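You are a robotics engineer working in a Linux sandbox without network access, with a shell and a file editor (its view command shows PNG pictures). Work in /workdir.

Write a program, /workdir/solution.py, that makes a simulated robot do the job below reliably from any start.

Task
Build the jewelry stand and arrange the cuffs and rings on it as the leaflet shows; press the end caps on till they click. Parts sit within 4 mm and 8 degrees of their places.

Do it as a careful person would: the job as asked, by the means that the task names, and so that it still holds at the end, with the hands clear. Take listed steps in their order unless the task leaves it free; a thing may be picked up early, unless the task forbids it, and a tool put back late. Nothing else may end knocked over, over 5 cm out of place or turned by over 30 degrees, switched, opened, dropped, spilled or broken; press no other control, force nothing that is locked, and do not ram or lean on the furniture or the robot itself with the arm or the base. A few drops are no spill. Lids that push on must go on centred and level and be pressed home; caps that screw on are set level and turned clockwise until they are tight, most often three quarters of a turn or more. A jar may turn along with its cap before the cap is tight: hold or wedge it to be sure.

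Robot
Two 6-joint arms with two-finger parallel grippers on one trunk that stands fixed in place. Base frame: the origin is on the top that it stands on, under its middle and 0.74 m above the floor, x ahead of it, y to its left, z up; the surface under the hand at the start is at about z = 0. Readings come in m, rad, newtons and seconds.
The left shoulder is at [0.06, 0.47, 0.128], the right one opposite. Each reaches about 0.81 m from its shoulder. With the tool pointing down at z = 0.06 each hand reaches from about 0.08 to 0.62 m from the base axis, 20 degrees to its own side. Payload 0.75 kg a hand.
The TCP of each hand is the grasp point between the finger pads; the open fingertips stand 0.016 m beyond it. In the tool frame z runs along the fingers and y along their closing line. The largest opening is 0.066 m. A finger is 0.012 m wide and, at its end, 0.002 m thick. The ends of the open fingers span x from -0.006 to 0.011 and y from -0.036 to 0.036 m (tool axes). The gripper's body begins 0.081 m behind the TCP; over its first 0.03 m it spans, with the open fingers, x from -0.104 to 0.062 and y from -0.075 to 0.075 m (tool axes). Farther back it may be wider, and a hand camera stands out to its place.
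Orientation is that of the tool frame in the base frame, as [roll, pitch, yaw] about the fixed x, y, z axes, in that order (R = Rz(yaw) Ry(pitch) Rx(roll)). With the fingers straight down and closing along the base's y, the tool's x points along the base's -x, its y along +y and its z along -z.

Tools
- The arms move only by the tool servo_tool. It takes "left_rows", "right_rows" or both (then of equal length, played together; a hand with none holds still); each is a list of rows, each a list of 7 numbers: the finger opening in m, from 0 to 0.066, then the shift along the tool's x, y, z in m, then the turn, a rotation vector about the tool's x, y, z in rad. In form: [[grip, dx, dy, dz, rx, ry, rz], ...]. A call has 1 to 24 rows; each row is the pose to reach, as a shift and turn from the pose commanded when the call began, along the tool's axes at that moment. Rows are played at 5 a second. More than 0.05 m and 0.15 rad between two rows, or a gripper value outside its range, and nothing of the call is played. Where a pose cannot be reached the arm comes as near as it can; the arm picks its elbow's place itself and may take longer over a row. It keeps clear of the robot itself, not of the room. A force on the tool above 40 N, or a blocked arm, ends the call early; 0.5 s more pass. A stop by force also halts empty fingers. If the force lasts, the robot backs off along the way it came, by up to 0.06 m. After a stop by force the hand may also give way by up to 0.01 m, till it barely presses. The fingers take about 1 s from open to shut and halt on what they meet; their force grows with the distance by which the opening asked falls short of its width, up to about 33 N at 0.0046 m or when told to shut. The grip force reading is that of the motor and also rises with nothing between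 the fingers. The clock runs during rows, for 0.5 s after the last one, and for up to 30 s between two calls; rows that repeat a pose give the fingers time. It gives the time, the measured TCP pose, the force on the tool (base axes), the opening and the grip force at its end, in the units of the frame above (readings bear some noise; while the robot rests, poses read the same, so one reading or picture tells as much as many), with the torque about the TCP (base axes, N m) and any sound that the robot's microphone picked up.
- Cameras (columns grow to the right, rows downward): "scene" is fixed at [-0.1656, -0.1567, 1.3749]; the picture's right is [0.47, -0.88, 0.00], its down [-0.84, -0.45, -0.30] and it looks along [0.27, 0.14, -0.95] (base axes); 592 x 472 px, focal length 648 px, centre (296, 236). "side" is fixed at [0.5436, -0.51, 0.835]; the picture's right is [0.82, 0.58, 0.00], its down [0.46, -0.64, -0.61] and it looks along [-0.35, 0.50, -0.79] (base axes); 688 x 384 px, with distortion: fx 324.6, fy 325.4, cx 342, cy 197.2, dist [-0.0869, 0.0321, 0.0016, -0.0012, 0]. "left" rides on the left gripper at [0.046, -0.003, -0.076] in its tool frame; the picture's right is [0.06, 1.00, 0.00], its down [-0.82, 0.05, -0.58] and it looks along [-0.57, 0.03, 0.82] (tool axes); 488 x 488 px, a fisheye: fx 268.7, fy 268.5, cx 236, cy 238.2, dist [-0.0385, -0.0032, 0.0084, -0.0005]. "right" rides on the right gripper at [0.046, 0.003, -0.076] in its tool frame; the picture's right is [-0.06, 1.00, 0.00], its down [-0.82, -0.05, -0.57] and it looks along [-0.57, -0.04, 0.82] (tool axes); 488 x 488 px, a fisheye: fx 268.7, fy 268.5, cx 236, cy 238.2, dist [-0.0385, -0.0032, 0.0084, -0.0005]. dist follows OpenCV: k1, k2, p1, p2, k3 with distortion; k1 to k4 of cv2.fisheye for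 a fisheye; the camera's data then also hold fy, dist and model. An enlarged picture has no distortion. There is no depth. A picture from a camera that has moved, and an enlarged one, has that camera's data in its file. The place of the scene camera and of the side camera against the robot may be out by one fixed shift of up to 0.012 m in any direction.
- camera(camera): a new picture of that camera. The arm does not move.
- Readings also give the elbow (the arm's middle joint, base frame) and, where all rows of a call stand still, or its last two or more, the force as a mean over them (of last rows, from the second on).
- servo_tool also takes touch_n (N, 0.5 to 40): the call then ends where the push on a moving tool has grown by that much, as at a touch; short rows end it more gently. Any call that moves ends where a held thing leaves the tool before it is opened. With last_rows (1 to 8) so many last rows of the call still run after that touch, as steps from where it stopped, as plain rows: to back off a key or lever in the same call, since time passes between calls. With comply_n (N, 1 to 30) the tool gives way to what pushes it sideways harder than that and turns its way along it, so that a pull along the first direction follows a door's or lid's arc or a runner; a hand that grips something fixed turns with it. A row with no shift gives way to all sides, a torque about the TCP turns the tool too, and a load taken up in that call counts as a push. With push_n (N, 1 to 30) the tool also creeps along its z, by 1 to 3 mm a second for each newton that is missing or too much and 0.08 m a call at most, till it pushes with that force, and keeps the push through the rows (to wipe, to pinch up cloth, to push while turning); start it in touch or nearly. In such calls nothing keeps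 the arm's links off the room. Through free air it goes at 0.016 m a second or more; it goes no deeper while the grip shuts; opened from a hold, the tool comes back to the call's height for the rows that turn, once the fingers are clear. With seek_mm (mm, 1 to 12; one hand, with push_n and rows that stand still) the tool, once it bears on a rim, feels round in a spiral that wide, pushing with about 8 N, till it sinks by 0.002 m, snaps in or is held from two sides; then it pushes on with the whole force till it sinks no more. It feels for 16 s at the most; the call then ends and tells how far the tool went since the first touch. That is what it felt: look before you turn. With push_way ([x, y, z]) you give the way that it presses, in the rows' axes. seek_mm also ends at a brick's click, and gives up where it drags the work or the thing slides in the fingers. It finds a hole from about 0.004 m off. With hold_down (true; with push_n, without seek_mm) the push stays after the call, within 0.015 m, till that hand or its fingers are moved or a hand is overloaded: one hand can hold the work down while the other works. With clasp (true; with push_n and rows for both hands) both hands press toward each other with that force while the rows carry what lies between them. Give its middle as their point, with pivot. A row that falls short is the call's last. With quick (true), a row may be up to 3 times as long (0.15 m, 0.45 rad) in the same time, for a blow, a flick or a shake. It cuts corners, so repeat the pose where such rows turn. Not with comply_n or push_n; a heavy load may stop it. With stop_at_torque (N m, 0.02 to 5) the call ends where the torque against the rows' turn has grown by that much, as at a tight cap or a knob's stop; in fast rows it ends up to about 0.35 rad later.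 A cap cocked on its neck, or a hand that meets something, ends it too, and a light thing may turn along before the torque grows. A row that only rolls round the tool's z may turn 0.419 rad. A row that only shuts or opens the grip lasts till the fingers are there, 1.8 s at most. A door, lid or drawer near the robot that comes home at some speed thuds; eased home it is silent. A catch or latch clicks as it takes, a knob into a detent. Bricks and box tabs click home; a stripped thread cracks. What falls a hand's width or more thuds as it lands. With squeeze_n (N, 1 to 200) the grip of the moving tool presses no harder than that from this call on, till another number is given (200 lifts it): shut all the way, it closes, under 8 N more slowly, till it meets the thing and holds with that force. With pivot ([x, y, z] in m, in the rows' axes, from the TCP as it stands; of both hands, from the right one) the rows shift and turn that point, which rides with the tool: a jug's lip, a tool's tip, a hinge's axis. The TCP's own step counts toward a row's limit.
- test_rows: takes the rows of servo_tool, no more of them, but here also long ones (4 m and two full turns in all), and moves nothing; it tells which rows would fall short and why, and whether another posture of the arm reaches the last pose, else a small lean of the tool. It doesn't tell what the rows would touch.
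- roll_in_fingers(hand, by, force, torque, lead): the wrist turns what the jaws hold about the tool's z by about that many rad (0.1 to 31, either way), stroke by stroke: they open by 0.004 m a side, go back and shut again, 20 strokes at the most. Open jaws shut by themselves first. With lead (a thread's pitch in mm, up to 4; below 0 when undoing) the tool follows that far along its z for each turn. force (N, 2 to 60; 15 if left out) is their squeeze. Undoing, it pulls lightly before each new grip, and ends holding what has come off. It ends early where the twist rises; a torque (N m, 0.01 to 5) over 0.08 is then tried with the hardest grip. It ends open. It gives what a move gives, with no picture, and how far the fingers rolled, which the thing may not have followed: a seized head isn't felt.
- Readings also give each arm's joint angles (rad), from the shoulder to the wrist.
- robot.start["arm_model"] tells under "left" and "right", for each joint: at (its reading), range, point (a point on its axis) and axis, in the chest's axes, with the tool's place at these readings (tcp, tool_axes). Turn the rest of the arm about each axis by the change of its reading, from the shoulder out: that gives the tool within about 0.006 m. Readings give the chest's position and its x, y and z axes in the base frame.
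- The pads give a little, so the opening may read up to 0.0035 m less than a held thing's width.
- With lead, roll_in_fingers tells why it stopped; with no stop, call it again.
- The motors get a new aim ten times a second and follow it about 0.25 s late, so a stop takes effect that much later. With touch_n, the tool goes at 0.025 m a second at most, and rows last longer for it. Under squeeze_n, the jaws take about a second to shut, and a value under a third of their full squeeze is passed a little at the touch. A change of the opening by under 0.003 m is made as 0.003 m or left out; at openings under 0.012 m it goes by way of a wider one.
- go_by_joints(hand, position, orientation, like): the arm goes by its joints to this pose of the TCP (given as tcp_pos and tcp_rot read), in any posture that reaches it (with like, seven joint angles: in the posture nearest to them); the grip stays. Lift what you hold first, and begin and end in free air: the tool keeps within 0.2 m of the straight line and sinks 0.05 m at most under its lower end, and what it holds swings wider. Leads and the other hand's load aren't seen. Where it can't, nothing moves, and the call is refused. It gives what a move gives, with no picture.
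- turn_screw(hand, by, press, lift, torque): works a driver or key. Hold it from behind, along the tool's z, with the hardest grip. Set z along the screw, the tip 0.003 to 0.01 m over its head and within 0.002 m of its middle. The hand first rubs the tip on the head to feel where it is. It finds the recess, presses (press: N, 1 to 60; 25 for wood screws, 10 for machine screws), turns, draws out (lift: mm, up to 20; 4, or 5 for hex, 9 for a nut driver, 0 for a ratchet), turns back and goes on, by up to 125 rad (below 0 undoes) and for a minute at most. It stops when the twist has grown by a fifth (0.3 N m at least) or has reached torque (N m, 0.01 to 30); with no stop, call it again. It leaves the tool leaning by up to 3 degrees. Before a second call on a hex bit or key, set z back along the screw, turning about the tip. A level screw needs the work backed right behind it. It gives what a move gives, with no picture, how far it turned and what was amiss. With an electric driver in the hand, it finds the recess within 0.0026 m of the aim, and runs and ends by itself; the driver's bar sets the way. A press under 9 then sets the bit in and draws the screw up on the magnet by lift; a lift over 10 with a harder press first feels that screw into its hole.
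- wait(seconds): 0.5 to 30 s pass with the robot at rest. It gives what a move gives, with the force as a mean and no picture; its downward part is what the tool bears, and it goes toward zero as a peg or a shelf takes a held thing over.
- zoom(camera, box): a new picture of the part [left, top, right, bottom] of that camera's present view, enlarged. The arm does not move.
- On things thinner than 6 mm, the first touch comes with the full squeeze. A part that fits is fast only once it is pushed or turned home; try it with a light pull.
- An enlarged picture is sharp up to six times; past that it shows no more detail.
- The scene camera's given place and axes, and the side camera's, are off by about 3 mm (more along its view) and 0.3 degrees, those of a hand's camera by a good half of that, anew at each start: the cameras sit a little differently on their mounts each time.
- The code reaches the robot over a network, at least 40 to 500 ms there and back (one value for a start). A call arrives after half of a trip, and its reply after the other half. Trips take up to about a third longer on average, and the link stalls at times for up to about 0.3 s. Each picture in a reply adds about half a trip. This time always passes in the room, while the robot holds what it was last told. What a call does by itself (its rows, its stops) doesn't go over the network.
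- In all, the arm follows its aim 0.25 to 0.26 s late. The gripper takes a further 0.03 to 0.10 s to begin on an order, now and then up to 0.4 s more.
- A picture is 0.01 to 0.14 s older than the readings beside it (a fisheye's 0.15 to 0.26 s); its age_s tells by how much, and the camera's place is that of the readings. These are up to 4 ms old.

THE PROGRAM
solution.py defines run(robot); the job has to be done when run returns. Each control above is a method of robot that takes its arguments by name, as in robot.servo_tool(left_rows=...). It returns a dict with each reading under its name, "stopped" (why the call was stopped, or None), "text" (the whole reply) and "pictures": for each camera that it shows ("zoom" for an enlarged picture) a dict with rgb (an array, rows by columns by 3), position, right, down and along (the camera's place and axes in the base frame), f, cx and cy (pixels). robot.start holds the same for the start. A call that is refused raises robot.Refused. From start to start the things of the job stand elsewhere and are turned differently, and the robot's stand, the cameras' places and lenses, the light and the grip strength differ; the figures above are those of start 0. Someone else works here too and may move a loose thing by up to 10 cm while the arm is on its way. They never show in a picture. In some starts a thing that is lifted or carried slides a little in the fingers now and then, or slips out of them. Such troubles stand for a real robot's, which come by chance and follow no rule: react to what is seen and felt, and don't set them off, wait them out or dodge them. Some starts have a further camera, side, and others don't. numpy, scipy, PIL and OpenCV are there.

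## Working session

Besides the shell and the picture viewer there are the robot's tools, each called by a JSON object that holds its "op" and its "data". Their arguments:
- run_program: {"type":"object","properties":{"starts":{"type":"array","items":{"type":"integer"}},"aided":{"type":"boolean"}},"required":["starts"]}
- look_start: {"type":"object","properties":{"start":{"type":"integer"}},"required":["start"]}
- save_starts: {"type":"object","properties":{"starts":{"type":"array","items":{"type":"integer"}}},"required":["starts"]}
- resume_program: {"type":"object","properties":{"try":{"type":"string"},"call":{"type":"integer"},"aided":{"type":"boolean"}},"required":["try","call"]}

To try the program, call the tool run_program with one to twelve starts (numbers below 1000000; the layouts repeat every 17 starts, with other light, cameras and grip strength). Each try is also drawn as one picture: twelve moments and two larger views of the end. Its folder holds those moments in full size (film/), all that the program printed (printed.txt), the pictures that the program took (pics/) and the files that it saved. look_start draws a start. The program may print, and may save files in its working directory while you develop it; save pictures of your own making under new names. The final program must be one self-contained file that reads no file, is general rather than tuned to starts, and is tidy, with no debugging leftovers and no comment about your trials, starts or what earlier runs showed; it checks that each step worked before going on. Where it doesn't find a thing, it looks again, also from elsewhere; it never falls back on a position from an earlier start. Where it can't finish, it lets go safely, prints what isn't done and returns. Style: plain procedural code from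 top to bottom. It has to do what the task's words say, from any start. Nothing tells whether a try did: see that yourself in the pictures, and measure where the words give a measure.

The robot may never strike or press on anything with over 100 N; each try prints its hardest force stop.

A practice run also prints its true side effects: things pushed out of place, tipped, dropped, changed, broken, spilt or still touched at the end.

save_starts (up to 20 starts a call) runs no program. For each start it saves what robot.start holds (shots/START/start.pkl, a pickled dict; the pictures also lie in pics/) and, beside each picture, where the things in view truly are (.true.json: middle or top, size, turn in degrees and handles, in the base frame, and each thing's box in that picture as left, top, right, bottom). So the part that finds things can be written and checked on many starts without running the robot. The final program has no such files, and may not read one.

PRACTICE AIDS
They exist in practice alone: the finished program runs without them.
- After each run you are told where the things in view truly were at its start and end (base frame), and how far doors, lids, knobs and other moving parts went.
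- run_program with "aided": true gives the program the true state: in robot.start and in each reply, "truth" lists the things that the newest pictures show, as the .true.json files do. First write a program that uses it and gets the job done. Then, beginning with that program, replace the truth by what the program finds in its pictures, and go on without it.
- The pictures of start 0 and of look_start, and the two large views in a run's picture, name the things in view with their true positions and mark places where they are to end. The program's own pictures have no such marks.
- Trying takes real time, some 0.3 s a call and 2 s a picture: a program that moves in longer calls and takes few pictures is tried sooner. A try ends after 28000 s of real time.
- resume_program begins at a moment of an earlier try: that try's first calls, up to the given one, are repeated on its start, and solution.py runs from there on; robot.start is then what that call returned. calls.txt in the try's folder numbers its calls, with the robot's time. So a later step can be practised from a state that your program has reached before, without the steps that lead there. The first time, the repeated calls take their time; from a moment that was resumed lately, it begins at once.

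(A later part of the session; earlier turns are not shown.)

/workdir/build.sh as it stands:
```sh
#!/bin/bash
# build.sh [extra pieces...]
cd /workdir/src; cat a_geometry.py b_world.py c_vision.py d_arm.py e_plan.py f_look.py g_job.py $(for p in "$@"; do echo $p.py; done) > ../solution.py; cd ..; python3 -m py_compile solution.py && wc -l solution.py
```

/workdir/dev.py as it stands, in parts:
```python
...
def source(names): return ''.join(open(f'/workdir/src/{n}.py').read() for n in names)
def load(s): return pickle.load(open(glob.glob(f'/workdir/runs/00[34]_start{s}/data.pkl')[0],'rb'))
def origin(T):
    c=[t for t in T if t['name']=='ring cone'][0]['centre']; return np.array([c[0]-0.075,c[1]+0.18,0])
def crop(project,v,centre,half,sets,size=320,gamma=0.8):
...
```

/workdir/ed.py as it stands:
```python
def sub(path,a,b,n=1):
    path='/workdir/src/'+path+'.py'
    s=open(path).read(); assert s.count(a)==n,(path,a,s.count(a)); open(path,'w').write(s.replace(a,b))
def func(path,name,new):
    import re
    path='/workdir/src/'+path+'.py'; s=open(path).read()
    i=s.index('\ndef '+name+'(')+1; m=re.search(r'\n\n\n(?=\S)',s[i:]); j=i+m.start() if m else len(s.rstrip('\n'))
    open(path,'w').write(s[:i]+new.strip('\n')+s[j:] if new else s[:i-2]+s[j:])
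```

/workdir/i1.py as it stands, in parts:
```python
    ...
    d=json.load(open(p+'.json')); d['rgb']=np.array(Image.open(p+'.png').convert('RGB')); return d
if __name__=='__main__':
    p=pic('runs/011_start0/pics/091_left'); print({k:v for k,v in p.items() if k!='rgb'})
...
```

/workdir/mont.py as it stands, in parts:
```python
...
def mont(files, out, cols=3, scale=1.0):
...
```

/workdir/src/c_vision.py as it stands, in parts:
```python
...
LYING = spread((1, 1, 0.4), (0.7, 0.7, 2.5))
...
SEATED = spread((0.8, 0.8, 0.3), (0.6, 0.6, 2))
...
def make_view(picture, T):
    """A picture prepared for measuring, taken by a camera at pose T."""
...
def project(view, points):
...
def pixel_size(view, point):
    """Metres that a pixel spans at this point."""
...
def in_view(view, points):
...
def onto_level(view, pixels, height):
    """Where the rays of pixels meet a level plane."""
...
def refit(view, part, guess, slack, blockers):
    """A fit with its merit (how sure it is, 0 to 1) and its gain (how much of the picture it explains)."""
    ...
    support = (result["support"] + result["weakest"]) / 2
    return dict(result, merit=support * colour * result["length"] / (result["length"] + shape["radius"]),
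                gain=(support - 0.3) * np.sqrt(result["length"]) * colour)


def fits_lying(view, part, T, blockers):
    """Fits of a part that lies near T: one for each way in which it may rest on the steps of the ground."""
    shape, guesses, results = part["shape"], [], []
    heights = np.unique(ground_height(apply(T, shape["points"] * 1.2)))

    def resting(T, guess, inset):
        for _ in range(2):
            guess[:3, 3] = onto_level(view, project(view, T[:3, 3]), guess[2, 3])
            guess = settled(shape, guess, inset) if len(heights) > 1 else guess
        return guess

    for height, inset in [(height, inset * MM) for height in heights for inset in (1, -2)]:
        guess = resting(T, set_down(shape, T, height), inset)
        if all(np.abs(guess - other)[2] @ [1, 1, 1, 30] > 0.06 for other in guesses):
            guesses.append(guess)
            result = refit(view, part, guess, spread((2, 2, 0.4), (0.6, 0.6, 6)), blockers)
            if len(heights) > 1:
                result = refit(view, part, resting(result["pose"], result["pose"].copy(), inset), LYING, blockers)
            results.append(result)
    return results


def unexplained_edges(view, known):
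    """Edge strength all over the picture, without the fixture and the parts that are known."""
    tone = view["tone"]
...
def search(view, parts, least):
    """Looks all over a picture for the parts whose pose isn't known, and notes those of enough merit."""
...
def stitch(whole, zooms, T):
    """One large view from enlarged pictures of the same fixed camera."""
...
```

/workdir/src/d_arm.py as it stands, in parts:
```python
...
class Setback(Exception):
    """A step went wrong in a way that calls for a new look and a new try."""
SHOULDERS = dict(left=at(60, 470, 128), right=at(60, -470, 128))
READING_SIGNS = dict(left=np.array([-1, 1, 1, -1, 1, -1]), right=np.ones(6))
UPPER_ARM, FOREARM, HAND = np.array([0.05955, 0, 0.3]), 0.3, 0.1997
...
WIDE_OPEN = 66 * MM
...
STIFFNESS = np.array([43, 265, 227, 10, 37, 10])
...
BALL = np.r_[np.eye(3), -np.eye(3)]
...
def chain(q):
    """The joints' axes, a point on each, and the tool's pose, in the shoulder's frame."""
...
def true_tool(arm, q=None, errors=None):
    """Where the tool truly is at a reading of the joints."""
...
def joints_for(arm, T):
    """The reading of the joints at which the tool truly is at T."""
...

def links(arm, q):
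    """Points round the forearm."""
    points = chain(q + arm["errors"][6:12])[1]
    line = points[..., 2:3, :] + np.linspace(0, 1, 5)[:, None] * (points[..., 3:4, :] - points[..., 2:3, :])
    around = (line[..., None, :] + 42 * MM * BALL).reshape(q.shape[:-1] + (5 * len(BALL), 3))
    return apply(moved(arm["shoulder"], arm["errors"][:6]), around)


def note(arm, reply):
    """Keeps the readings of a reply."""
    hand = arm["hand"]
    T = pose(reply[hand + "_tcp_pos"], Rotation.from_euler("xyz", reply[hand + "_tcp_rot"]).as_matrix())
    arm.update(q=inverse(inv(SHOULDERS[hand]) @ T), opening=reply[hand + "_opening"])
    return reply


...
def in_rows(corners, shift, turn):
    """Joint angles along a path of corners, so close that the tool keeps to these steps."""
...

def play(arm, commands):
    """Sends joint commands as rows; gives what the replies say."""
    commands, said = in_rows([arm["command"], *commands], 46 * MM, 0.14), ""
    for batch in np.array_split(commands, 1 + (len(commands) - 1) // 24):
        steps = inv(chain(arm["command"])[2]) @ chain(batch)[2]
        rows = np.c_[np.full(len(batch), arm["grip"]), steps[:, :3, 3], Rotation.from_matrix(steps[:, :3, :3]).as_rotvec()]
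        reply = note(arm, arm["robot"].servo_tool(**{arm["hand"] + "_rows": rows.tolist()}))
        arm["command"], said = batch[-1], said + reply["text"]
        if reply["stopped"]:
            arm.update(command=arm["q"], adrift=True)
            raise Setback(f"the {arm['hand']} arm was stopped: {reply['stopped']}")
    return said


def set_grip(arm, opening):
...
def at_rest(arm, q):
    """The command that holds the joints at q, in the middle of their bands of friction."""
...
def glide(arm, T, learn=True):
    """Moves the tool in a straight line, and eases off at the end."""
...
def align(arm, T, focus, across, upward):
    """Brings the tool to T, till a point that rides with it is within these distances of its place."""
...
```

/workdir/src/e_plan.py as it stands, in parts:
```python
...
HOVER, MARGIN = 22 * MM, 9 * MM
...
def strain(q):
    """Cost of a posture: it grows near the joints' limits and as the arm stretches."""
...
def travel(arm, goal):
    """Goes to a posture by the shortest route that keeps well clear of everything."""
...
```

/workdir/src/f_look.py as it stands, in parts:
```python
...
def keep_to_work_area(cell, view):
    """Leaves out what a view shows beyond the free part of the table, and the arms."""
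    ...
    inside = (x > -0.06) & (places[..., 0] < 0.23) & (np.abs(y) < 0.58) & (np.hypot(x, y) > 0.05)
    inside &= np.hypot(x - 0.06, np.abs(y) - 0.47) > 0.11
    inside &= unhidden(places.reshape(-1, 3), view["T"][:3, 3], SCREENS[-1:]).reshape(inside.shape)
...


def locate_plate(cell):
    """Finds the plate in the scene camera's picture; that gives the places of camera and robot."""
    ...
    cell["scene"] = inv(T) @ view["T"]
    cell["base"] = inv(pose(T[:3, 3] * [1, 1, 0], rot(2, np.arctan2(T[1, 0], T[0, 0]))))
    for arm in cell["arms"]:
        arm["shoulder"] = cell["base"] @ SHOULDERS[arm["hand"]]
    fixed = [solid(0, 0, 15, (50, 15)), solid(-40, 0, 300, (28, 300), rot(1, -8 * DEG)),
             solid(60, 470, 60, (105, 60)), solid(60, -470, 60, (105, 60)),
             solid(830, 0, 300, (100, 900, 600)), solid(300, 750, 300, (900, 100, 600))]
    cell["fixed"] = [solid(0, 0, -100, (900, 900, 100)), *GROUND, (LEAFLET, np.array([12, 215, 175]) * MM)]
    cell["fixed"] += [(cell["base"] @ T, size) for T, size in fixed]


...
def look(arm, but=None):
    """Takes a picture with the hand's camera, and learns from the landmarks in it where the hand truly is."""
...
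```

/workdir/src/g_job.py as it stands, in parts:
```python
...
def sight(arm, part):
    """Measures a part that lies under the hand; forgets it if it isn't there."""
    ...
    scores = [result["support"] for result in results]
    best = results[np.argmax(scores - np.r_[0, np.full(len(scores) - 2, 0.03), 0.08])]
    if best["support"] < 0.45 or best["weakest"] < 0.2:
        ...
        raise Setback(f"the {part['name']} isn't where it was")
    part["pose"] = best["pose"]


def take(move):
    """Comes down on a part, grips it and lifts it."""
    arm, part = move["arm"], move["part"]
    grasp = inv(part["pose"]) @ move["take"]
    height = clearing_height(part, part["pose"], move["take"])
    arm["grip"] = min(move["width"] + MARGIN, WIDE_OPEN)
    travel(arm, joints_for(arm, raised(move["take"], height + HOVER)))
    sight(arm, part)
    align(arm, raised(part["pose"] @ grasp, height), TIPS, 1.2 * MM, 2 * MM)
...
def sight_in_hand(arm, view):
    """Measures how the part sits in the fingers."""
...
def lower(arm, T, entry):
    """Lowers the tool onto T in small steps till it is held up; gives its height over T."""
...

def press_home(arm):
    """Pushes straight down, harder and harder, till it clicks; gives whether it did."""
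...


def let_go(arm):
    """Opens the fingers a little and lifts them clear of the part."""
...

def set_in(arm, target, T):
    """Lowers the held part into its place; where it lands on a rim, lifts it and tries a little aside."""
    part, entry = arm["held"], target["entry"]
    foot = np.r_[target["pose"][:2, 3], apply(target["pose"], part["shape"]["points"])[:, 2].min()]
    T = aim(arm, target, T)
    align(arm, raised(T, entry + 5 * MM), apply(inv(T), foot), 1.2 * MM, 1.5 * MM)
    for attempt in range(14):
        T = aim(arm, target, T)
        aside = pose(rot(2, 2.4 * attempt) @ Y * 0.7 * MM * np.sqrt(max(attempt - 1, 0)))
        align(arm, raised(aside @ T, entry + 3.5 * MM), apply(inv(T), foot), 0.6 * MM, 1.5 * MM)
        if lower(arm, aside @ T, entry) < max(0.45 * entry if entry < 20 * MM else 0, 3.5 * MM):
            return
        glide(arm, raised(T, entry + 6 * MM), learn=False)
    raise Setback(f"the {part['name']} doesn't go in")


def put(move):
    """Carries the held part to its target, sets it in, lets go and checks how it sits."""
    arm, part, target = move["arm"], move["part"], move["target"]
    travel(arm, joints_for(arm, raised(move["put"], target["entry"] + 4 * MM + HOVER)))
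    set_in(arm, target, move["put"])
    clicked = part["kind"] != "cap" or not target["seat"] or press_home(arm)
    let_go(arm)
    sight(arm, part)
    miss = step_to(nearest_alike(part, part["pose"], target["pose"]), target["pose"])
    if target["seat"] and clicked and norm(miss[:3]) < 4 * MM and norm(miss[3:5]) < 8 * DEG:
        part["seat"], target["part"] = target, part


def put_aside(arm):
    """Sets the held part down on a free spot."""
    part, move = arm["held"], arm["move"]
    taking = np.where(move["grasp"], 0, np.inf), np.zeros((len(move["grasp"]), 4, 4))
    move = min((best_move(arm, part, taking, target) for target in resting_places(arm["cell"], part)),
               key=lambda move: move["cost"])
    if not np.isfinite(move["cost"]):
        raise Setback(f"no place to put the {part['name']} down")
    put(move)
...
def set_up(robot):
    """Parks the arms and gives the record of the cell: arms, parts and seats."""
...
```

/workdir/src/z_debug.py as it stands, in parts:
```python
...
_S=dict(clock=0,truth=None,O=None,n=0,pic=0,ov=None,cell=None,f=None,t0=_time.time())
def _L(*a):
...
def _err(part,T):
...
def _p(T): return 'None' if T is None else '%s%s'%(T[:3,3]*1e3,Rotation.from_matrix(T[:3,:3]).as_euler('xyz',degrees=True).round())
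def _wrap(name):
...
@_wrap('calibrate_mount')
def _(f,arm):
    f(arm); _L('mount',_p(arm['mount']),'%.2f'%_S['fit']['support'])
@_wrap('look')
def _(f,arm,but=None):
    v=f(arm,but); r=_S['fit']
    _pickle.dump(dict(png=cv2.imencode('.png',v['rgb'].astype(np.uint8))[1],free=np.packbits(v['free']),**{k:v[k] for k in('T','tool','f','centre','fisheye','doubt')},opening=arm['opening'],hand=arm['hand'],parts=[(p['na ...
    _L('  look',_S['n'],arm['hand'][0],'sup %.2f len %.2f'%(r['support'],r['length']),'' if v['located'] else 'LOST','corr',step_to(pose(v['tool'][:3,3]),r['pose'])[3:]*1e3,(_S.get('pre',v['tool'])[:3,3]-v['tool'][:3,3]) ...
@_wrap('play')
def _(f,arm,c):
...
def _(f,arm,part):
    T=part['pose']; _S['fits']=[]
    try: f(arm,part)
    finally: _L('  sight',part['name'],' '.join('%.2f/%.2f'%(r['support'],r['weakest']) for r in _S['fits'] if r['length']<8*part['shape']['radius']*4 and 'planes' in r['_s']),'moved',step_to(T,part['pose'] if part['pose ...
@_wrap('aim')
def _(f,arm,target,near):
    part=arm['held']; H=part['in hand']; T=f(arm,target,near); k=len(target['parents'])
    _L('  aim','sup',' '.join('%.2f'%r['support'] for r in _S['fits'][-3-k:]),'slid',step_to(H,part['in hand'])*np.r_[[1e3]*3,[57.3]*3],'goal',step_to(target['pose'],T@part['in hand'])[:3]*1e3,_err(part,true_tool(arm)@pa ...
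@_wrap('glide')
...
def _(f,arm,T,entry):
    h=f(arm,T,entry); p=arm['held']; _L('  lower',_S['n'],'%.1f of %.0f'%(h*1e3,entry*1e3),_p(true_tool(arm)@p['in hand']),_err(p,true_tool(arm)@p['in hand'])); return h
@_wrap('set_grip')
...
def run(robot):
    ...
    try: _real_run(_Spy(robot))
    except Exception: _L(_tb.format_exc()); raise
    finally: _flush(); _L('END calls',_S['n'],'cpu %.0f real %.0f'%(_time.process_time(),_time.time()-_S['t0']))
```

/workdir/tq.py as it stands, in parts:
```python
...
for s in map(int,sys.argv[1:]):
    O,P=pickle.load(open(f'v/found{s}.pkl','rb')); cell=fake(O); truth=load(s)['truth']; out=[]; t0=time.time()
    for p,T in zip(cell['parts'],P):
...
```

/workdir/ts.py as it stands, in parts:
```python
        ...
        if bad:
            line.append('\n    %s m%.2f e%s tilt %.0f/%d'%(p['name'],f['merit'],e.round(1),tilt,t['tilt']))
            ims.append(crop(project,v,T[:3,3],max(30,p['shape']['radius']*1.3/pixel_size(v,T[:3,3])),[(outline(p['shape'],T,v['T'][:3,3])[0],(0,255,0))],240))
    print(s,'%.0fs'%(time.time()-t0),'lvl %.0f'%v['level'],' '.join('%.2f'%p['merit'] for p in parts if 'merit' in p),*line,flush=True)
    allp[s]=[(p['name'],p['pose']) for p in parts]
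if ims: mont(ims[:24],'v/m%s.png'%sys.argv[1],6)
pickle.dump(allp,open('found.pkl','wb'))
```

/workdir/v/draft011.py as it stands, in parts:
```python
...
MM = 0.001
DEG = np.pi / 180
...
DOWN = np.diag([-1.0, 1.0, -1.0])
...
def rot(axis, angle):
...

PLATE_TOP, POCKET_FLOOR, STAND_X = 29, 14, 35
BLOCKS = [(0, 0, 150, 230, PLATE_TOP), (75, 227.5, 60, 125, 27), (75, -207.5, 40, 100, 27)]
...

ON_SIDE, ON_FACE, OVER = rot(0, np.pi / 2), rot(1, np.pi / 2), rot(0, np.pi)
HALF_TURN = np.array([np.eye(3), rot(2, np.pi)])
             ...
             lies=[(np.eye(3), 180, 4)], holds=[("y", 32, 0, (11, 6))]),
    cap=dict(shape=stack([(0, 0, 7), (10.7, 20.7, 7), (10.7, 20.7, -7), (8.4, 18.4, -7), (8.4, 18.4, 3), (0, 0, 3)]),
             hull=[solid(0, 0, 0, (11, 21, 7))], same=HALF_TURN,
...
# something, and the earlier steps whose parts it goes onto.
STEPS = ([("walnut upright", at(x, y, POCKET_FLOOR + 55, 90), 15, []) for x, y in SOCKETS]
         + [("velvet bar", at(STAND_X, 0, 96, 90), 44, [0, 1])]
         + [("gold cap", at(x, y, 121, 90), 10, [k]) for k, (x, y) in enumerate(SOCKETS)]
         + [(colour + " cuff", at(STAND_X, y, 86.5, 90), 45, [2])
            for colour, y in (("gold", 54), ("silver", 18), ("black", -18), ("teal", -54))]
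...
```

View /workdir/v/a.png

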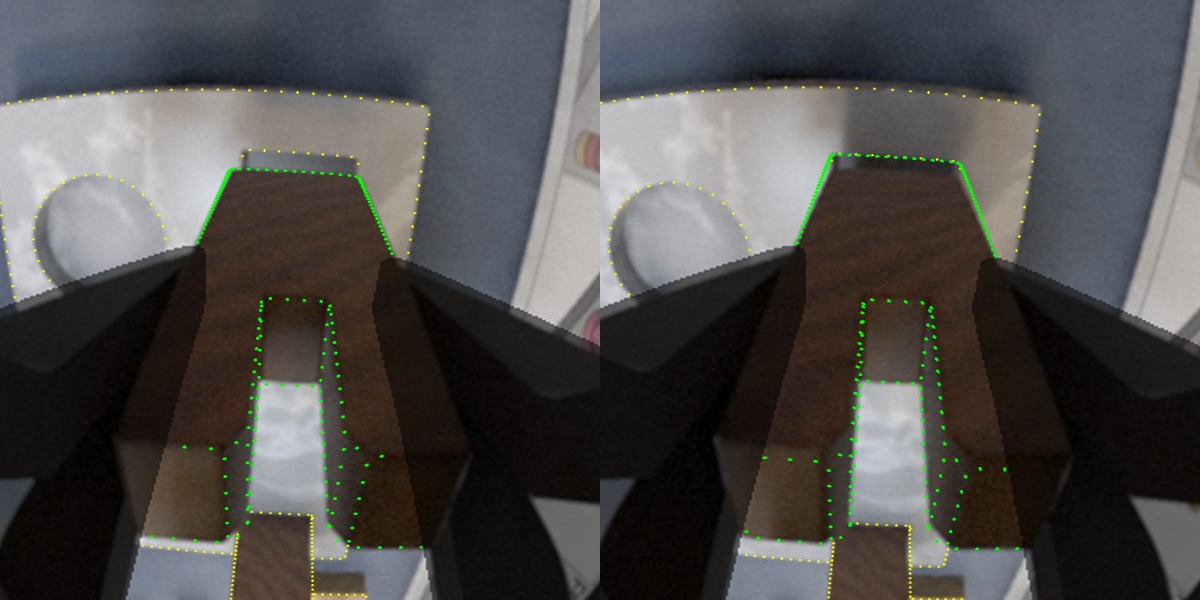

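```bash
cd /workdir; cat > e3.py <<'E'
from ed import *
# world
sub('b_world','PLATE_TOP, POCKET_FLOOR, STAND_X = 29, 14, 35','PLATE_TOP, SOCKET_FLOOR, POCKET_FLOOR, STAND_X = 29, 16, 14, 35')
sub('b_world','''STEPS = ([("walnut upright", at(x, y, POCKET_FLOOR + 55, 90), 15, []) for x, y in SOCKETS]
         + [("velvet bar", at(STAND_X, 0, 96, 90), 44, [0, 1])]
         + [("gold cap", at(x, y, 121, 90), 10, [k]) for k, (x, y) in enumerate(SOCKETS)]
         + [(colour + " cuff", at(STAND_X, y, 86.5, 90), 45, [2])''','''STEPS = ([("walnut upright", at(x, y, SOCKET_FLOOR + 55, 90), 13, []) for x, y in SOCKETS]
         + [("velvet bar", at(STAND_X, 0, 98, 90), 44, [0, 1])]
         + [("gold cap", at(x, y, 124, 90), 9, [k]) for k, (x, y) in enumerate(SOCKETS)]
         + [(colour + " cuff", at(STAND_X, y, 88.5, 90), 45, [2])''')
sub('b_world','(8.4, 18.4, 3), (0, 0, 3)','(8.4, 18.4, 2), (0, 0, 2)')
sub('b_world','''ON_SIDE, ON_FACE, OVER =''','''WALLS = [solid(465, 0, 300, (100, 900, 600)), solid(0, 735, 300, (900, 100, 600))]

ON_SIDE, ON_FACE, OVER =''')
sub('f_look','''    fixed = [solid(0, 0, 15, (50, 15)), solid(-40, 0, 300, (28, 300), rot(1, -8 * DEG)),
             solid(60, 470, 60, (105, 60)), solid(60, -470, 60, (105, 60)),
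             solid(830, 0, 300, (100, 900, 600)), solid(300, 750, 300, (900, 100, 600))]
    cell["fixed"] = [solid(0, 0, -100, (900, 900, 100)), *GROUND, (LEAFLET, np.array([12, 215, 175]) * MM)]
    cell["fixed"] += [(cell["base"] @ T, size) for T, size in fixed]
''','''''')
sub('f_look','''    cell["base"] = inv(pose(T[:3, 3] * [1, 1, 0], rot(2, np.arctan2(T[1, 0], T[0, 0]))))
    for arm in cell["arms"]:
        arm["shoulder"] = cell["base"] @ SHOULDERS[arm["hand"]]
''','''    place_robot(cell, inv(pose(T[:3, 3] * [1, 1, 0], rot(2, np.arctan2(T[1, 0], T[0, 0])))))
''')
sub('f_look','''def locate_plate(cell):''','''def place_robot(cell, base):
    """Notes where the robot stands, and with that all the obstacles that stay where they are."""
    cell["base"] = base
    for arm in cell["arms"]:
        arm["shoulder"] = base @ SHOULDERS[arm["hand"]]
    cell["fixed"] = [solid(0, 0, -100, (900, 900, 100)), *GROUND, (LEAFLET, np.array([12, 215, 175]) * MM), *WALLS]
    cell["fixed"] += [(base @ T, size) for T, size in TRUNK]


def locate_plate(cell):''')
sub('f_look','''np.abs(y) - 0.47) > 0.11''','''np.abs(y) - 0.47) > 0.125''')
sub('d_arm','''READING_SIGNS =''','''TRUNK = [solid(0, 0, 15, (50, 15)), solid(-40, 0, 300, (28, 300), rot(1, -8 * DEG)),
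         solid(60, 470, 60, (105, 60)), solid(60, -470, 60, (105, 60))]
READING_SIGNS =''')
func('d_arm','links','''
def links(arm, q):
    """Points round the top of the upper arm and the forearm."""
    q = q + arm["errors"][6:12]
    points = chain(q)[1]
    line = points[..., 2:3, :] + np.linspace(0, 1, 5)[:, None] * (points[..., 3:4, :] - points[..., 2:3, :])
    corner = rot(2, q[..., 0]) @ rot(1, q[..., 1]) @ (UPPER_ARM * Z)
    around = np.concatenate([corner[..., None, :], line], -2)[..., None, :] + 42 * MM * BALL
    return apply(moved(arm["shoulder"], arm["errors"][:6]), around.reshape(q.shape[:-1] + (6 * len(BALL), 3)))
''')
# sounds
sub('d_arm','''opening=reply[hand + "_opening"])
''','''opening=reply[hand + "_opening"])
    arm["clicked"] = arm.get("clicked") or any(sound in reply["text"] for sound in ("snap", "click"))
''')
func('d_arm','play','''
def play(arm, commands):
    """Sends joint commands as rows."""
    commands = in_rows([arm["command"], *commands], 46 * MM, 0.14)
    for batch in np.array_split(commands, 1 + (len(commands) - 1) // 24):
        steps = inv(chain(arm["command"])[2]) @ chain(batch)[2]
        rows = np.c_[np.full(len(batch), arm["grip"]), steps[:, :3, 3], Rotation.from_matrix(steps[:, :3, :3]).as_rotvec()]
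        reply = note(arm, arm["robot"].servo_tool(**{arm["hand"] + "_rows": rows.tolist()}))
        arm["command"] = batch[-1]
        if reply["stopped"]:
            arm.update(command=arm["q"], adrift=True)
            raise Setback(f"the {arm['hand']} arm was stopped: {reply['stopped']}")
''')
# search
func('c_vision','fits_lying','''
def fits_lying(view, part, T, blockers):
    """Fits of a part that lies near T: one for each way in which it may rest on the steps of the ground."""
    shape, guesses, results = part["shape"], [], []
    heights = np.unique(ground_height(apply(T, shape["points"] * 1.2)))

    def resting(T, guess, inset):
        for _ in range(2):
            guess[:3, 3] = onto_level(view, project(view, T[:3, 3]), guess[2, 3])
            guess = settled(shape, guess, inset * MM) if inset else guess
        return guess

    for height, inset in [(height, inset) for inset in (0, 1, -2)[:2 * len(heights) - 1] for height in heights]:
        guess = resting(T, set_down(shape, T, height), inset)
        if all(np.abs(guess - other)[2] @ [1, 1, 1, 30] > 0.06 for other in guesses):
            guesses.append(guess)
            result = refit(view, part, guess, spread((2, 2, 0.4), (0.6, 0.6, 6)), blockers)
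            if inset:
                result = refit(view, part, resting(result["pose"], result["pose"].copy(), inset), LYING, blockers)
            foot = apply(result["pose"], shape["points"])
            if inset or np.abs((foot[:, 2] - ground_height(foot, 3 * MM)).min()) < 3 * MM or len(heights) == 1:
                results.append(result)
    return results
''')
sub('g_job','np.full(len(scores) - 2, 0.03), 0.08])','np.full(len(scores) - 2, 0.03), 0.15])')
func('g_job','aim','''
def aim(arm, target, near, view):
    """Measures what the held part goes onto; gives the tool's pose that puts the one on the other."""
    part, parts, goal = arm["held"], arm["cell"]["parts"], target["pose"].copy()
    for seat in target["parents"]:
        parent = seat["part"]
        follow(view, parent, [*blockers_of(parts, parent), (part["shape"], view["tool"] @ part["in hand"])])
        shift = nearest_alike(parent, parent["pose"], seat["pose"]) @ inv(seat["pose"])
        point = np.r_[seat["pose"][:2, 3], goal[2, 3]]
        goal[:2, 3] += (apply(shift, point) - point)[:2] / len(target["parents"])
        if part["kind"] == "cap":
            goal[:3, :3] = rot(2, np.arctan2(shift[1, 0], shift[0, 0])) @ goal[:3, :3]
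    return nearest_alike(part, goal, near @ part["in hand"]) @ inv(part["in hand"])
''')
sub('g_job','''    part["pose"] = best["pose"]

''','''    part["pose"] = best["pose"]
    return view


def follow(view, part, blockers):
    """Renews the pose of a part that is in its seat, if the view shows it well."""
    result = refit(view, part, part["pose"], SEATED, blockers)
    if result["weakest"] > 0.4 and result["length"] > 2 * part["shape"]["radius"]:
        part["pose"] = result["pose"]

''')
func('g_job','set_in','''
def set_in(arm, target, T):
    """Lowers the held part into its place; where it lands on a rim, lifts it and tries a little aside."""
    part, entry = arm["held"], target["entry"]
    foot = np.r_[target["pose"][:2, 3], apply(target["pose"], part["shape"]["points"])[:, 2].min()]
    for attempt in range(14):
        if attempt % 3 == 0:
            view = look(arm)
            sight_in_hand(arm, view)
            T = aim(arm, target, T, view)
            align(arm, raised(T, entry + 5 * MM), apply(inv(T), foot), 1.2 * MM, 1.5 * MM)
            T = aim(arm, target, T, look(arm))
        aside = pose(rot(2, 2.4 * attempt) @ Y * 0.7 * MM * np.sqrt(max(attempt - 1, 0)))
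        align(arm, raised(aside @ T, entry + 3.5 * MM), apply(inv(T), foot), 0.6 * MM, 1.5 * MM)
        if lower(arm, aside @ T, entry) < max(0.45 * entry if entry < 20 * MM else 0, 3.5 * MM):
            return
        glide(arm, raised(T, entry + 6 * MM + HOVER * (attempt % 3 == 2)), learn=False)
    raise Setback(f"the {part['name']} doesn't go in")
''')
func('g_job','press_home','''
def press_home(arm, cap):
    """Sets the shut fingertips on a cap and pushes straight down, harder and harder, till it clicks."""
    top = apply(cap["pose"], Z * 7 * MM)
    outward = np.arctan2(*(top - arm["shoulder"][:3, 3])[1::-1])
    tilts = np.arange(0, 50, 5) * DEG
    R = rot(2, outward) @ rot(1, -tilts) @ DOWN
    tip = np.array([-1.5, 0, 15.35]) * MM
    T = pose(top - R @ tip, R)
    T = T[(strain(joints_for(arm, raised(T, HOVER))) + (tilts / (30 * DEG)) ** 2).argmin()]
    arm["grip"] = 0.0
    travel(arm, joints_for(arm, raised(T, HOVER)))
    look(arm)
    align(arm, raised(T, 4 * MM), tip, 0.8 * MM, 1.5 * MM)
    lower(arm, T, 0)
    start = arm["q"]
    axes, points, tool = chain(start + arm["errors"][6:12])
    give = dot(axes, np.cross(apply(tool, tip) - points, -Z)) / STIFFNESS
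    correction = np.zeros(6)
    for push in np.arange(4, 34, 2.5):
        if arm["clicked"]:
            break
        play(arm, [at_rest(arm, start) + give * push + correction] * 2)
        correction = correction + 0.7 * (start - arm["q"]) * [1, 0.3, 0.3, 1, 1, 1]
    play(arm, np.linspace(arm["command"], at_rest(arm, arm["q"]), 4)[1:])
    glide(arm, raised(T, HOVER), learn=False)
    set_grip(arm, WIDE_OPEN)
''')
func('g_job','put','''
def put(move):
    """Carries the held part to its target, sets it in, lets go and checks how it sits."""
    arm, part, target = move["arm"], move["part"], move["target"]
    travel(arm, joints_for(arm, raised(move["put"], target["entry"] + 4 * MM + HOVER)))
    arm["clicked"] = False
    set_in(arm, target, move["put"])
    let_go(arm)
    view = sight(arm, part)
    miss = step_to(nearest_alike(part, part["pose"], target["pose"]), target["pose"])
    if not target["seat"] or norm(miss[:3]) > 4 * MM or norm(miss[3:5]) > 8 * DEG:
        return
    for _ in range(3):
        if part["kind"] == "cap" and not arm["clicked"]:
            press_home(arm, part)
            view = sight(arm, part)
    part["seat"], target["part"] = target, part
    for other in arm["cell"]["parts"]:
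        if other["seat"] and other is not part:
            follow(view, other, blockers_of(arm["cell"]["parts"], other))
''')
sub('z_debug','''def _(f,arm,target,near):
    part=arm['held']; H=part['in hand']; T=f(arm,target,near); k=len(target['parents'])
    _L('  aim','sup',' '.join('%.2f'%r['support'] for r in _S['fits'][-3-k:]),'slid',step_to(H,part['in hand'])*np.r_[[1e3]*3,[57.3]*3],'goal',step_to(target['pose'],T@part['in hand'])[:3]*1e3,_err(part,true_tool(arm)@part['in hand'])); return T''','''def _(f,arm,target,near,view):
    part=arm['held']; T=f(arm,target,near,view); k=len(target['parents'])
    _L('  aim',' '.join('%.2f'%r['support'] for r in _S['fits'][len(_S['fits'])-k:]),'goal',step_to(target['pose'],T@part['in hand'])[:3]*1e3,_err(part,true_tool(arm)@part['in hand'])); return T
@_wrap('sight_in_hand')
def _(f,arm,view):
    part=arm['held']; H=part['in hand']
    try: f(arm,view)
    finally: _L('  inhand',_S['n'],' '.join('%.2f'%r['support'] for r in _S['fits'][-3:]),'slid',step_to(H,part['in hand'])*np.r_[[1e3]*3,[57.3]*3],_err(part,true_tool(arm)@part['in hand']))''')
sub('z_debug','''    try: f(arm,part)
    finally: _L('  sight',part['name']''','''    try: return f(arm,part)
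    finally: _L('  sight',_S['n'],part['name']''')
sub('z_debug','''def _(f,arm):
    g=globals()['play']; T=true_tool(arm)
    def p(arm,c):
        r=g(arm,c); _L('    press',step_to(T,true_tool(arm))*1e3,np.array(_S['r'][arm['hand']+'_contact_force'])); return r
    globals()['play']=p
    try: r=f(arm)
    finally: globals()['play']=g
    _L('  pressed',r); return r''','''def _(f,arm,cap):
    g=globals()['play']; Q=[]
    def p(arm,c):
        if len(c)==2 and not Q: Q.append((arm['q'],true_tool(arm)))
        g(arm,c)
        if len(c)==2: _L('    press',step_to(Q[0][1],true_tool(arm))[:3]*1e3,(arm['q']-Q[0][0])*1e3,np.array(_S['r'][arm['hand']+'_contact_force']))
    globals()['play']=p
    try: f(arm,cap)
    finally: globals()['play']=g
    _L('  pressed',arm['clicked'])''')
sub('z_debug','''_p(true_tool(arm)@p['in hand']),_err(p,true_tool(arm)@p['in hand'])); return h''','''*([_p(true_tool(arm)@p['in hand']),_err(p,true_tool(arm)@p['in hand'])] if p else [])); return h''')
sub('z_debug','''except Exception: _L(_tb.format_exc()); raise''','''except Exception as e: open('crash.txt','w').write(_tb.format_exc()); _L('CRASH',repr(e)); print('CRASH',repr(e))''')
E
python3 e3.py && ./build.sh z_debug; cat > tp.py <<'E'
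from dev import *
import re
exec(source(['a_geometry','b_world','c_vision','d_arm','e_plan','f_look','g_job']))
def fake(O):
    global go_by_joints
    go_by_joints=lambda arm,q:arm.update(q=q,command=q,adrift=False,opening=0.066)
    cell=set_up(None); place_robot(cell,pose(-O)); return cell
def err(p,truth,O):
    T=p['pose']; c=apply(T,np.array([0,0,0.004*(p['kind']=='cuff')]))
    cand=[t for t in truth if p['kind'] in t['name'].replace('earring','').replace('ring cone','cone') and (p['kind'] not in('cuff','ring') or p['colour'] in t['name'])]
    t=min(cand,key=lambda t:norm(np.array(t['centre'])-O-c)); return (c-np.array(t['centre'])+O)*1e3,t
def getview(a):
    if a.isdigit():
        s=int(a); d=load(s); O=origin(d['truth']); cell=fake(O)
        v=stitch(d['scene'],[t for t in d['tiles'] if t],pickle.load(open('ba.pkl','rb'))[1][s])
    else:
        s=int(a.split('start')[1])%17; d=load(s); O=origin(d['truth']); cell=fake(O)
        w=pickle.load(open(sorted(glob.glob(f'runs/{a}/view*.pkl'))[0],'rb'))
        v=make_view(dict(rgb=w['rgb'],f=w['f'][0],cx=w['centre'][0]+.5,cy=w['centre'][1]+.5),w['T'])
    keep_to_work_area(cell,v); return s,d,O,cell,v
if __name__=='__main__':
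  ims=[]
  for a in sys.argv[1:]:
    s,d,O,cell,v=getview(a); t0=time.time(); parts=cell['parts']
    search(v,parts,0.22); line=[]
    for p in parts:
        if p['pose'] is None: line.append(p['name']+' NONE'); continue
        T=p['pose']; e,t=err(p,d['truth'],O); tilt=np.degrees(np.arccos(np.clip(T[2,2],-1,1)))
        if norm(e)>2.5 or (p['kind']!='bar' and min(abs(tilt-t['tilt']),abs(180-tilt-t['tilt'])+99*(p['kind']!='ring'))>5) or p['merit']<0.3:
            line.append('\n    %s m%.2f e%s tilt %.0f/%d'%(p['name'],p['merit'],e.round(1),tilt,t['tilt']))
            ims.append(crop(project,v,T[:3,3],max(30,p['shape']['radius']*1.3/pixel_size(v,T[:3,3])),[(outline(p['shape'],T,v['T'][:3,3])[0],(0,255,0))],240))
    print(a,'%.0fs'%(time.time()-t0),'min %.2f'%min(p.get('merit',0) for p in parts),*line,flush=True)
    if a.isdigit(): pickle.dump((O,[p['pose'] for p in parts]),open(f'v/found{s}.pkl','wb'))
  if ims: mont(ims[:24],'v/m%s.png'%sys.argv[1],6)
E
export OMP_NUM_THREADS=1 OPENBLAS_NUM_THREADS=1; (python3 tp.py 014_start4 014_start6 014_start0 0 1 2 3 4 5 6 > v/o1.txt 2>&1 & python3 tp.py 7 8 9 10 11 12 13 14 15 16 > v/o2.txt 2>&1; wait); cat v/o1.txt v/o2.txt
```

```text
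1653 solution.py
014_start4 31s min 0.38
014_start6 26s min 0.37 
    silver ring m0.41 e[ 1.9 -4.3 -0.4] tilt 0/0
014_start0 24s min 0.39 
    gold cap m0.47 e[ 0.3  1.5 -5. ] tilt 1/12
0 27s min 0.40
1 29s min 0.38
2 37s min 0.00 velvet bar NONE 
    silver cuff m0.35 e[168.3  74.8  28.1] tilt 1/0
3 24s min 0.41
4 43s min 0.00 silver ring NONE
5 61s min 0.00 
    walnut upright m0.29 e[ 0.6 -0.4  0.1] tilt 90/90 
    gold cap m0.26 e[ -31.5 -212.3   12.6] tilt 83/0 
    gold ring m0.33 e[-55.4 264.   -9.5] tilt 0/0 
    silver cuff m0.31 e[112.2 460.9   9. ] tilt 89/13 silver ring NONE
6 20s min 0.39 
    silver ring m0.39 e[ 1.9 -4.3 -0.4] tilt 0/0
7 15s min 0.31
8 36s min 0.37 
    silver ring m0.54 e[ 2.4  0.7 -0.5] tilt 0/0
9 13s min 0.41
10 41s min 0.33
11 19s min 0.33
12 23s min 0.36 
    walnut upright m0.55 e[ 0.7  1.2 -3.1] tilt 89/87
13 27s min 0.35 
    gold ring m0.66 e[ 1.5 -0.4 -0.7] tilt 18/0 
    silver ring m0.35 e[ 3.8 -1.4 -0.5] tilt 0/0
14 44s min 0.31 
    silver ring m0.31 e[-0.2 -0.8 -5.5] tilt 0/31
15 20s min 0.25 
    red ring m0.25 e[-0.5 -0.  -0.5] tilt 1/0
16 21s min 0.42
```

```bash
cd /workdir; cat > e3.py <<'E'
from ed import *
sub('c_vision','''    return dict(result, merit=support * colour * result["length"] / (result["length"] + shape["radius"]),
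''','''    shown = in_view(view, points).sum() / max(len(points), 1)
    return dict(result, merit=support * colour * shown * result["length"] / (result["length"] + shape["radius"]),
''')
E
python3 e3.py; ./build.sh z_debug; cat tq.py;  export OMP_NUM_THREADS=1 OPENBLAS_NUM_THREADS=1; (python3 tq.py 0 1 3 6 7 8 9  > v/o1.txt 2>&1 & python3 tq.py 10 11 12 13 14 15 16 > v/o2.txt 2>&1; wait); cat v/o1.txt v/o2.txt | cut -c1-330
```

```text
1654 solution.py
import tp
from tp import *
def mock(arm,path,learn=True): arm['q']=path[-1]; arm['rows']=arm.get('rows',0)+len(path); arm['low']=true_tool(arm,path)[:,2,3]
tp.drive=mock
for s in map(int,sys.argv[1:]):
    O,P=pickle.load(open(f'v/found{s}.pkl','rb')); cell=fake(O); truth=load(s)['truth']; out=[]; t0=time.time()
    for p,T in zip(cell['parts'],P):
        p['pose']=T
        if T is not None and norm(err(p,truth,O)[0])>10: p['pose']=None
    for arm in cell['arms']:
        side=np.sign(SHOULDERS[arm['hand']][1,3])
        if s<3: out.append(str([len(vantages(arm,np.array([x,side*y,20])*MM,0.19)) for x,y in ((-40,60),(-20,20),(-60,0),(-130,260))]+[len(vantages(arm,apply(cell['base'],np.array([x,side*y,10])*MM),0.18)) for x,y in ((430, 330), (400, 140), (260, 300), (250, 80), (100, 220), (300, 480))]))
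    for seat in cell['seats']:
        for k in range(3):
            L=loose_parts(cell,seat['name'])
            if not L: out.append('-'); break
            try:
                m=plan(cell,L,seat); arm=m['arm']; part=m['part']
                for a in cell['arms']:
                    if a is not arm: park(a)
                arm['opening']=m['width']+MARGIN
                travel(arm,joints_for(arm,raised(m['take'],clearing_height(part,part['pose'],m['take'])+HOVER)))
                part['in hand']=inv(m['take'])@part['pose']; part['pose']=None; arm['held']=part
                travel(arm,joints_for(arm,raised(m['put'],m['target']['entry']+4*MM+HOVER))); arm['held']=None
                part['pose']=m['put']@part['in hand']
            except Setback as e: out.append('%s:%s'%(seat['name'],e)); arm['held']=None; break
            out.append('%s%s%s:%.0f(%.0f,%.0f)'%(seat['name'].split()[1][:2],arm['hand'][0].upper(),'' if m['target'] is seat else '*',m['cost'],*[np.degrees(np.arccos(-m[k][2,2])) for k in('take','put')]))
            if m['target'] is seat: part['seat']=seat; break
    print(s,O[:2]*1e3,'%.0fs'%(time.time()-t0),'rows',sum(a.get('rows',0) for a in cell['arms']),*out,flush=True)
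0 [375.  60.] 41s rows 1094 [29, 33, 33, 12, 28, 32, 14, 28, 4, 21] [29, 25, 25, 30, 33, 33, 24, 33, 24, 22] upL:2(30,30) upL:1(0,0) baL:2(11,10) caL:4(30,40) caL:2(1,0) cuR*:4(0,0) cuL:1(10,10) cuL:1(11,10) cuR:3(30,30) cuR:2(23,20) coR:1(20,20) coR:1(10,10) riR:3(10,10) riR:3(0,0) riR:3(10,10) riR:2(0,0) diL:1(9,10)
1 [325.  10.] 44s rows 868 [19, 25, 25, 1, 25, 28, 3, 17, 0, 12] [33, 31, 29, 26, 33, 33, 24, 33, 24, 22] upL:2(30,30) upL:4(40,50) baL:1(9,10) caL:4(30,30) caL:2(1,0) cuR:4(20,20) cuR:2(20,20) cuR:2(16,10) cuR:2(16,10) coR:1(10,10) coR:1(10,10) riR:3(0,0) riR:3(10,10) riR:2(0,0) riR:3(10,10) diR:2(20,20)
3 [375.  60.] 40s rows 1269 upL:2(30,30) upL*:9(1,0) upL:5(30,60) baL:1(10,10) caR:3(11,10) caL:1(1,0) cuL:1(10,10) cuR*:4(0,0) cuL:1(10,10) cuR:2(30,30) cuR:2(19,20) coR:1(20,20) coR:1(10,10) riR:3(10,10) riR:2(10,10) riR:3(10,10) riR:2(0,0) diL:1(4,10)
6 [375. -40.] 44s rows 1026 upR:4(50,50) upL:1(10,10) baL:2(30,30) caR:3(19,20) caL:2(10,10) cuR:2(20,20) cuR:2(20,20) cuR:1(10,10) cuR:1(10,10) coR:1(10,10) coR:1(10,10) riR:3(1,0) riR:2(0,0) riR:2(0,0) riR:2(0,0) diL:1(10,10)
7 [375.  60.] 40s rows 1171 upL:2(30,30) upL:1(0,0) baL:2(12,10) caL:4(31,30) caL:2(12,10) cuR*:3(0,0) cuL:1(0,0) cuR*:4(1,0) cuL:1(10,10) cuR:4(30,30) cuL:2(20,20) coR:1(20,20) coR:1(10,10) riR:3(10,10) riR:3(1,0) riR:3(10,10) riR:2(12,20) diL:1(9,10)
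8 [375. -40.] 42s rows 983 upR:1(20,20) upL:4(39,50) baL:3(30,30) caR:3(21,20) caL:2(11,10) cuR:2(20,20) cuR:2(20,20) cuR:2(16,10) cuR:1(10,10) coR:1(10,10) coR:1(10,10) riR:2(0,0) riR:2(0,0) riR:2(0,0) riR:2(0,0) diL:1(10,10)
9 [375.  60.] 44s rows 1270 upL:2(30,30) upL:1(0,0) baL:2(11,10) caL:4(31,30) caL:1(1,0) cuR*:4(0,0) cuL:1(10,10) cuR*:11(1,0) cuL:7(40,50) cuR:4(30,30) cuR:2(20,20) coR:1(20,20) coR:1(10,10) riL:2(0,0) riR:3(0,0) riR:3(10,10) riR:3(11,10) diL:1(11,10)
10 [375.  10.] 44s rows 912 upR:1(20,20) upL:1(10,10) baL:2(15,20) caR:2(10,10) caL:2(1,0) cuR:7(32,30) cuR:3(30,30) cuR:2(20,20) cuR:1(10,10) coR:1(10,10) coR:1(10,10) riR:3(1,0) riR:2(0,0) riR:2(0,0) riR:2(0,0) diR:2(2,20)
11 [375.  60.] 40s rows 1071 upL:2(30,30) upL:5(53,40) baL:1(11,10) caL:3(19,30) caL:1(0,0) cuR*:4(13,0) cuL:1(0,0) cuL:1(10,10) cuR:3(30,30) cuR:2(20,20) coR:1(20,20) coR:1(10,10) riR:3(10,10) riR:3(1,0) riR:4(40,50) riR:2(0,0) diL:1(10,10)
12 [375.  10.] 42s rows 898 upL:5(29,60) walnut upright:no free route baL:2(19,20) caR:5(40,40) caL:2(0,0) cuR:8(30,30) cuR:3(30,30) cuR:2(20,20) cuR:2(16,10) coR:1(10,10) coR:1(10,10) riR:3(0,0) riR:2(0,0) riR:2(0,0) riR:2(0,0) diL:1(10,10)
13 [375.  60.] 38s rows 1073 upL:2(30,30) upL:1(0,0) baL:1(10,10) caL:3(27,40) caL:2(1,0) cuL:9(40,40) cuL:1(10,10) cuR:2(30,30) cuR:3(24,20) coR:1(20,20) coR:1(10,10) riR:3(8,10) riR:3(0,0) riR:3(10,10) riR:2(0,0) diL:1(6,10)
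14 [375.  10.] 45s rows 1087 upR:3(40,40) upL:1(10,10) baL:2(20,20) caL:5(40,40) caL:1(1,0) cuR:6(33,30) cuR:4(29,30) cuR:2(20,20) cuR:1(10,10) coR:1(10,10) coR:1(10,10) riL:3(10,10) riR:3(0,0) riR:2(0,0) riR:2(0,0) diL:1(10,10)
15 [375.  60.] 43s rows 1127 upL:2(30,30) upL:1(0,0) baL:1(10,10) caR:3(9,10) caL:1(0,0) cuR*:4(0,0) cuL:1(0,0) cuR*:5(13,0) cuL:1(10,10) cuL:2(10,10) cuR:3(23,20) coR:1(20,20) coR:1(10,10) riR:3(9,10) riR:3(0,0) riR:3(9,10) riR:2(10,10) diL:1(9,10)
16 [375. -40.] 39s rows 997 upL:7(50,50) upL*:9(0,0) upL:5(30,60) baL:2(30,30) caR:1(0,0) caL:2(13,10) cuR:3(24,20) cuR:2(20,20) cuR:1(10,10) cuR:1(10,10) coR:1(10,10) coR:1(10,10) riR:3(0,0) riR:3(26,10) riR:2(0,0) riR:2(0,0) diR:2(20,20)
```

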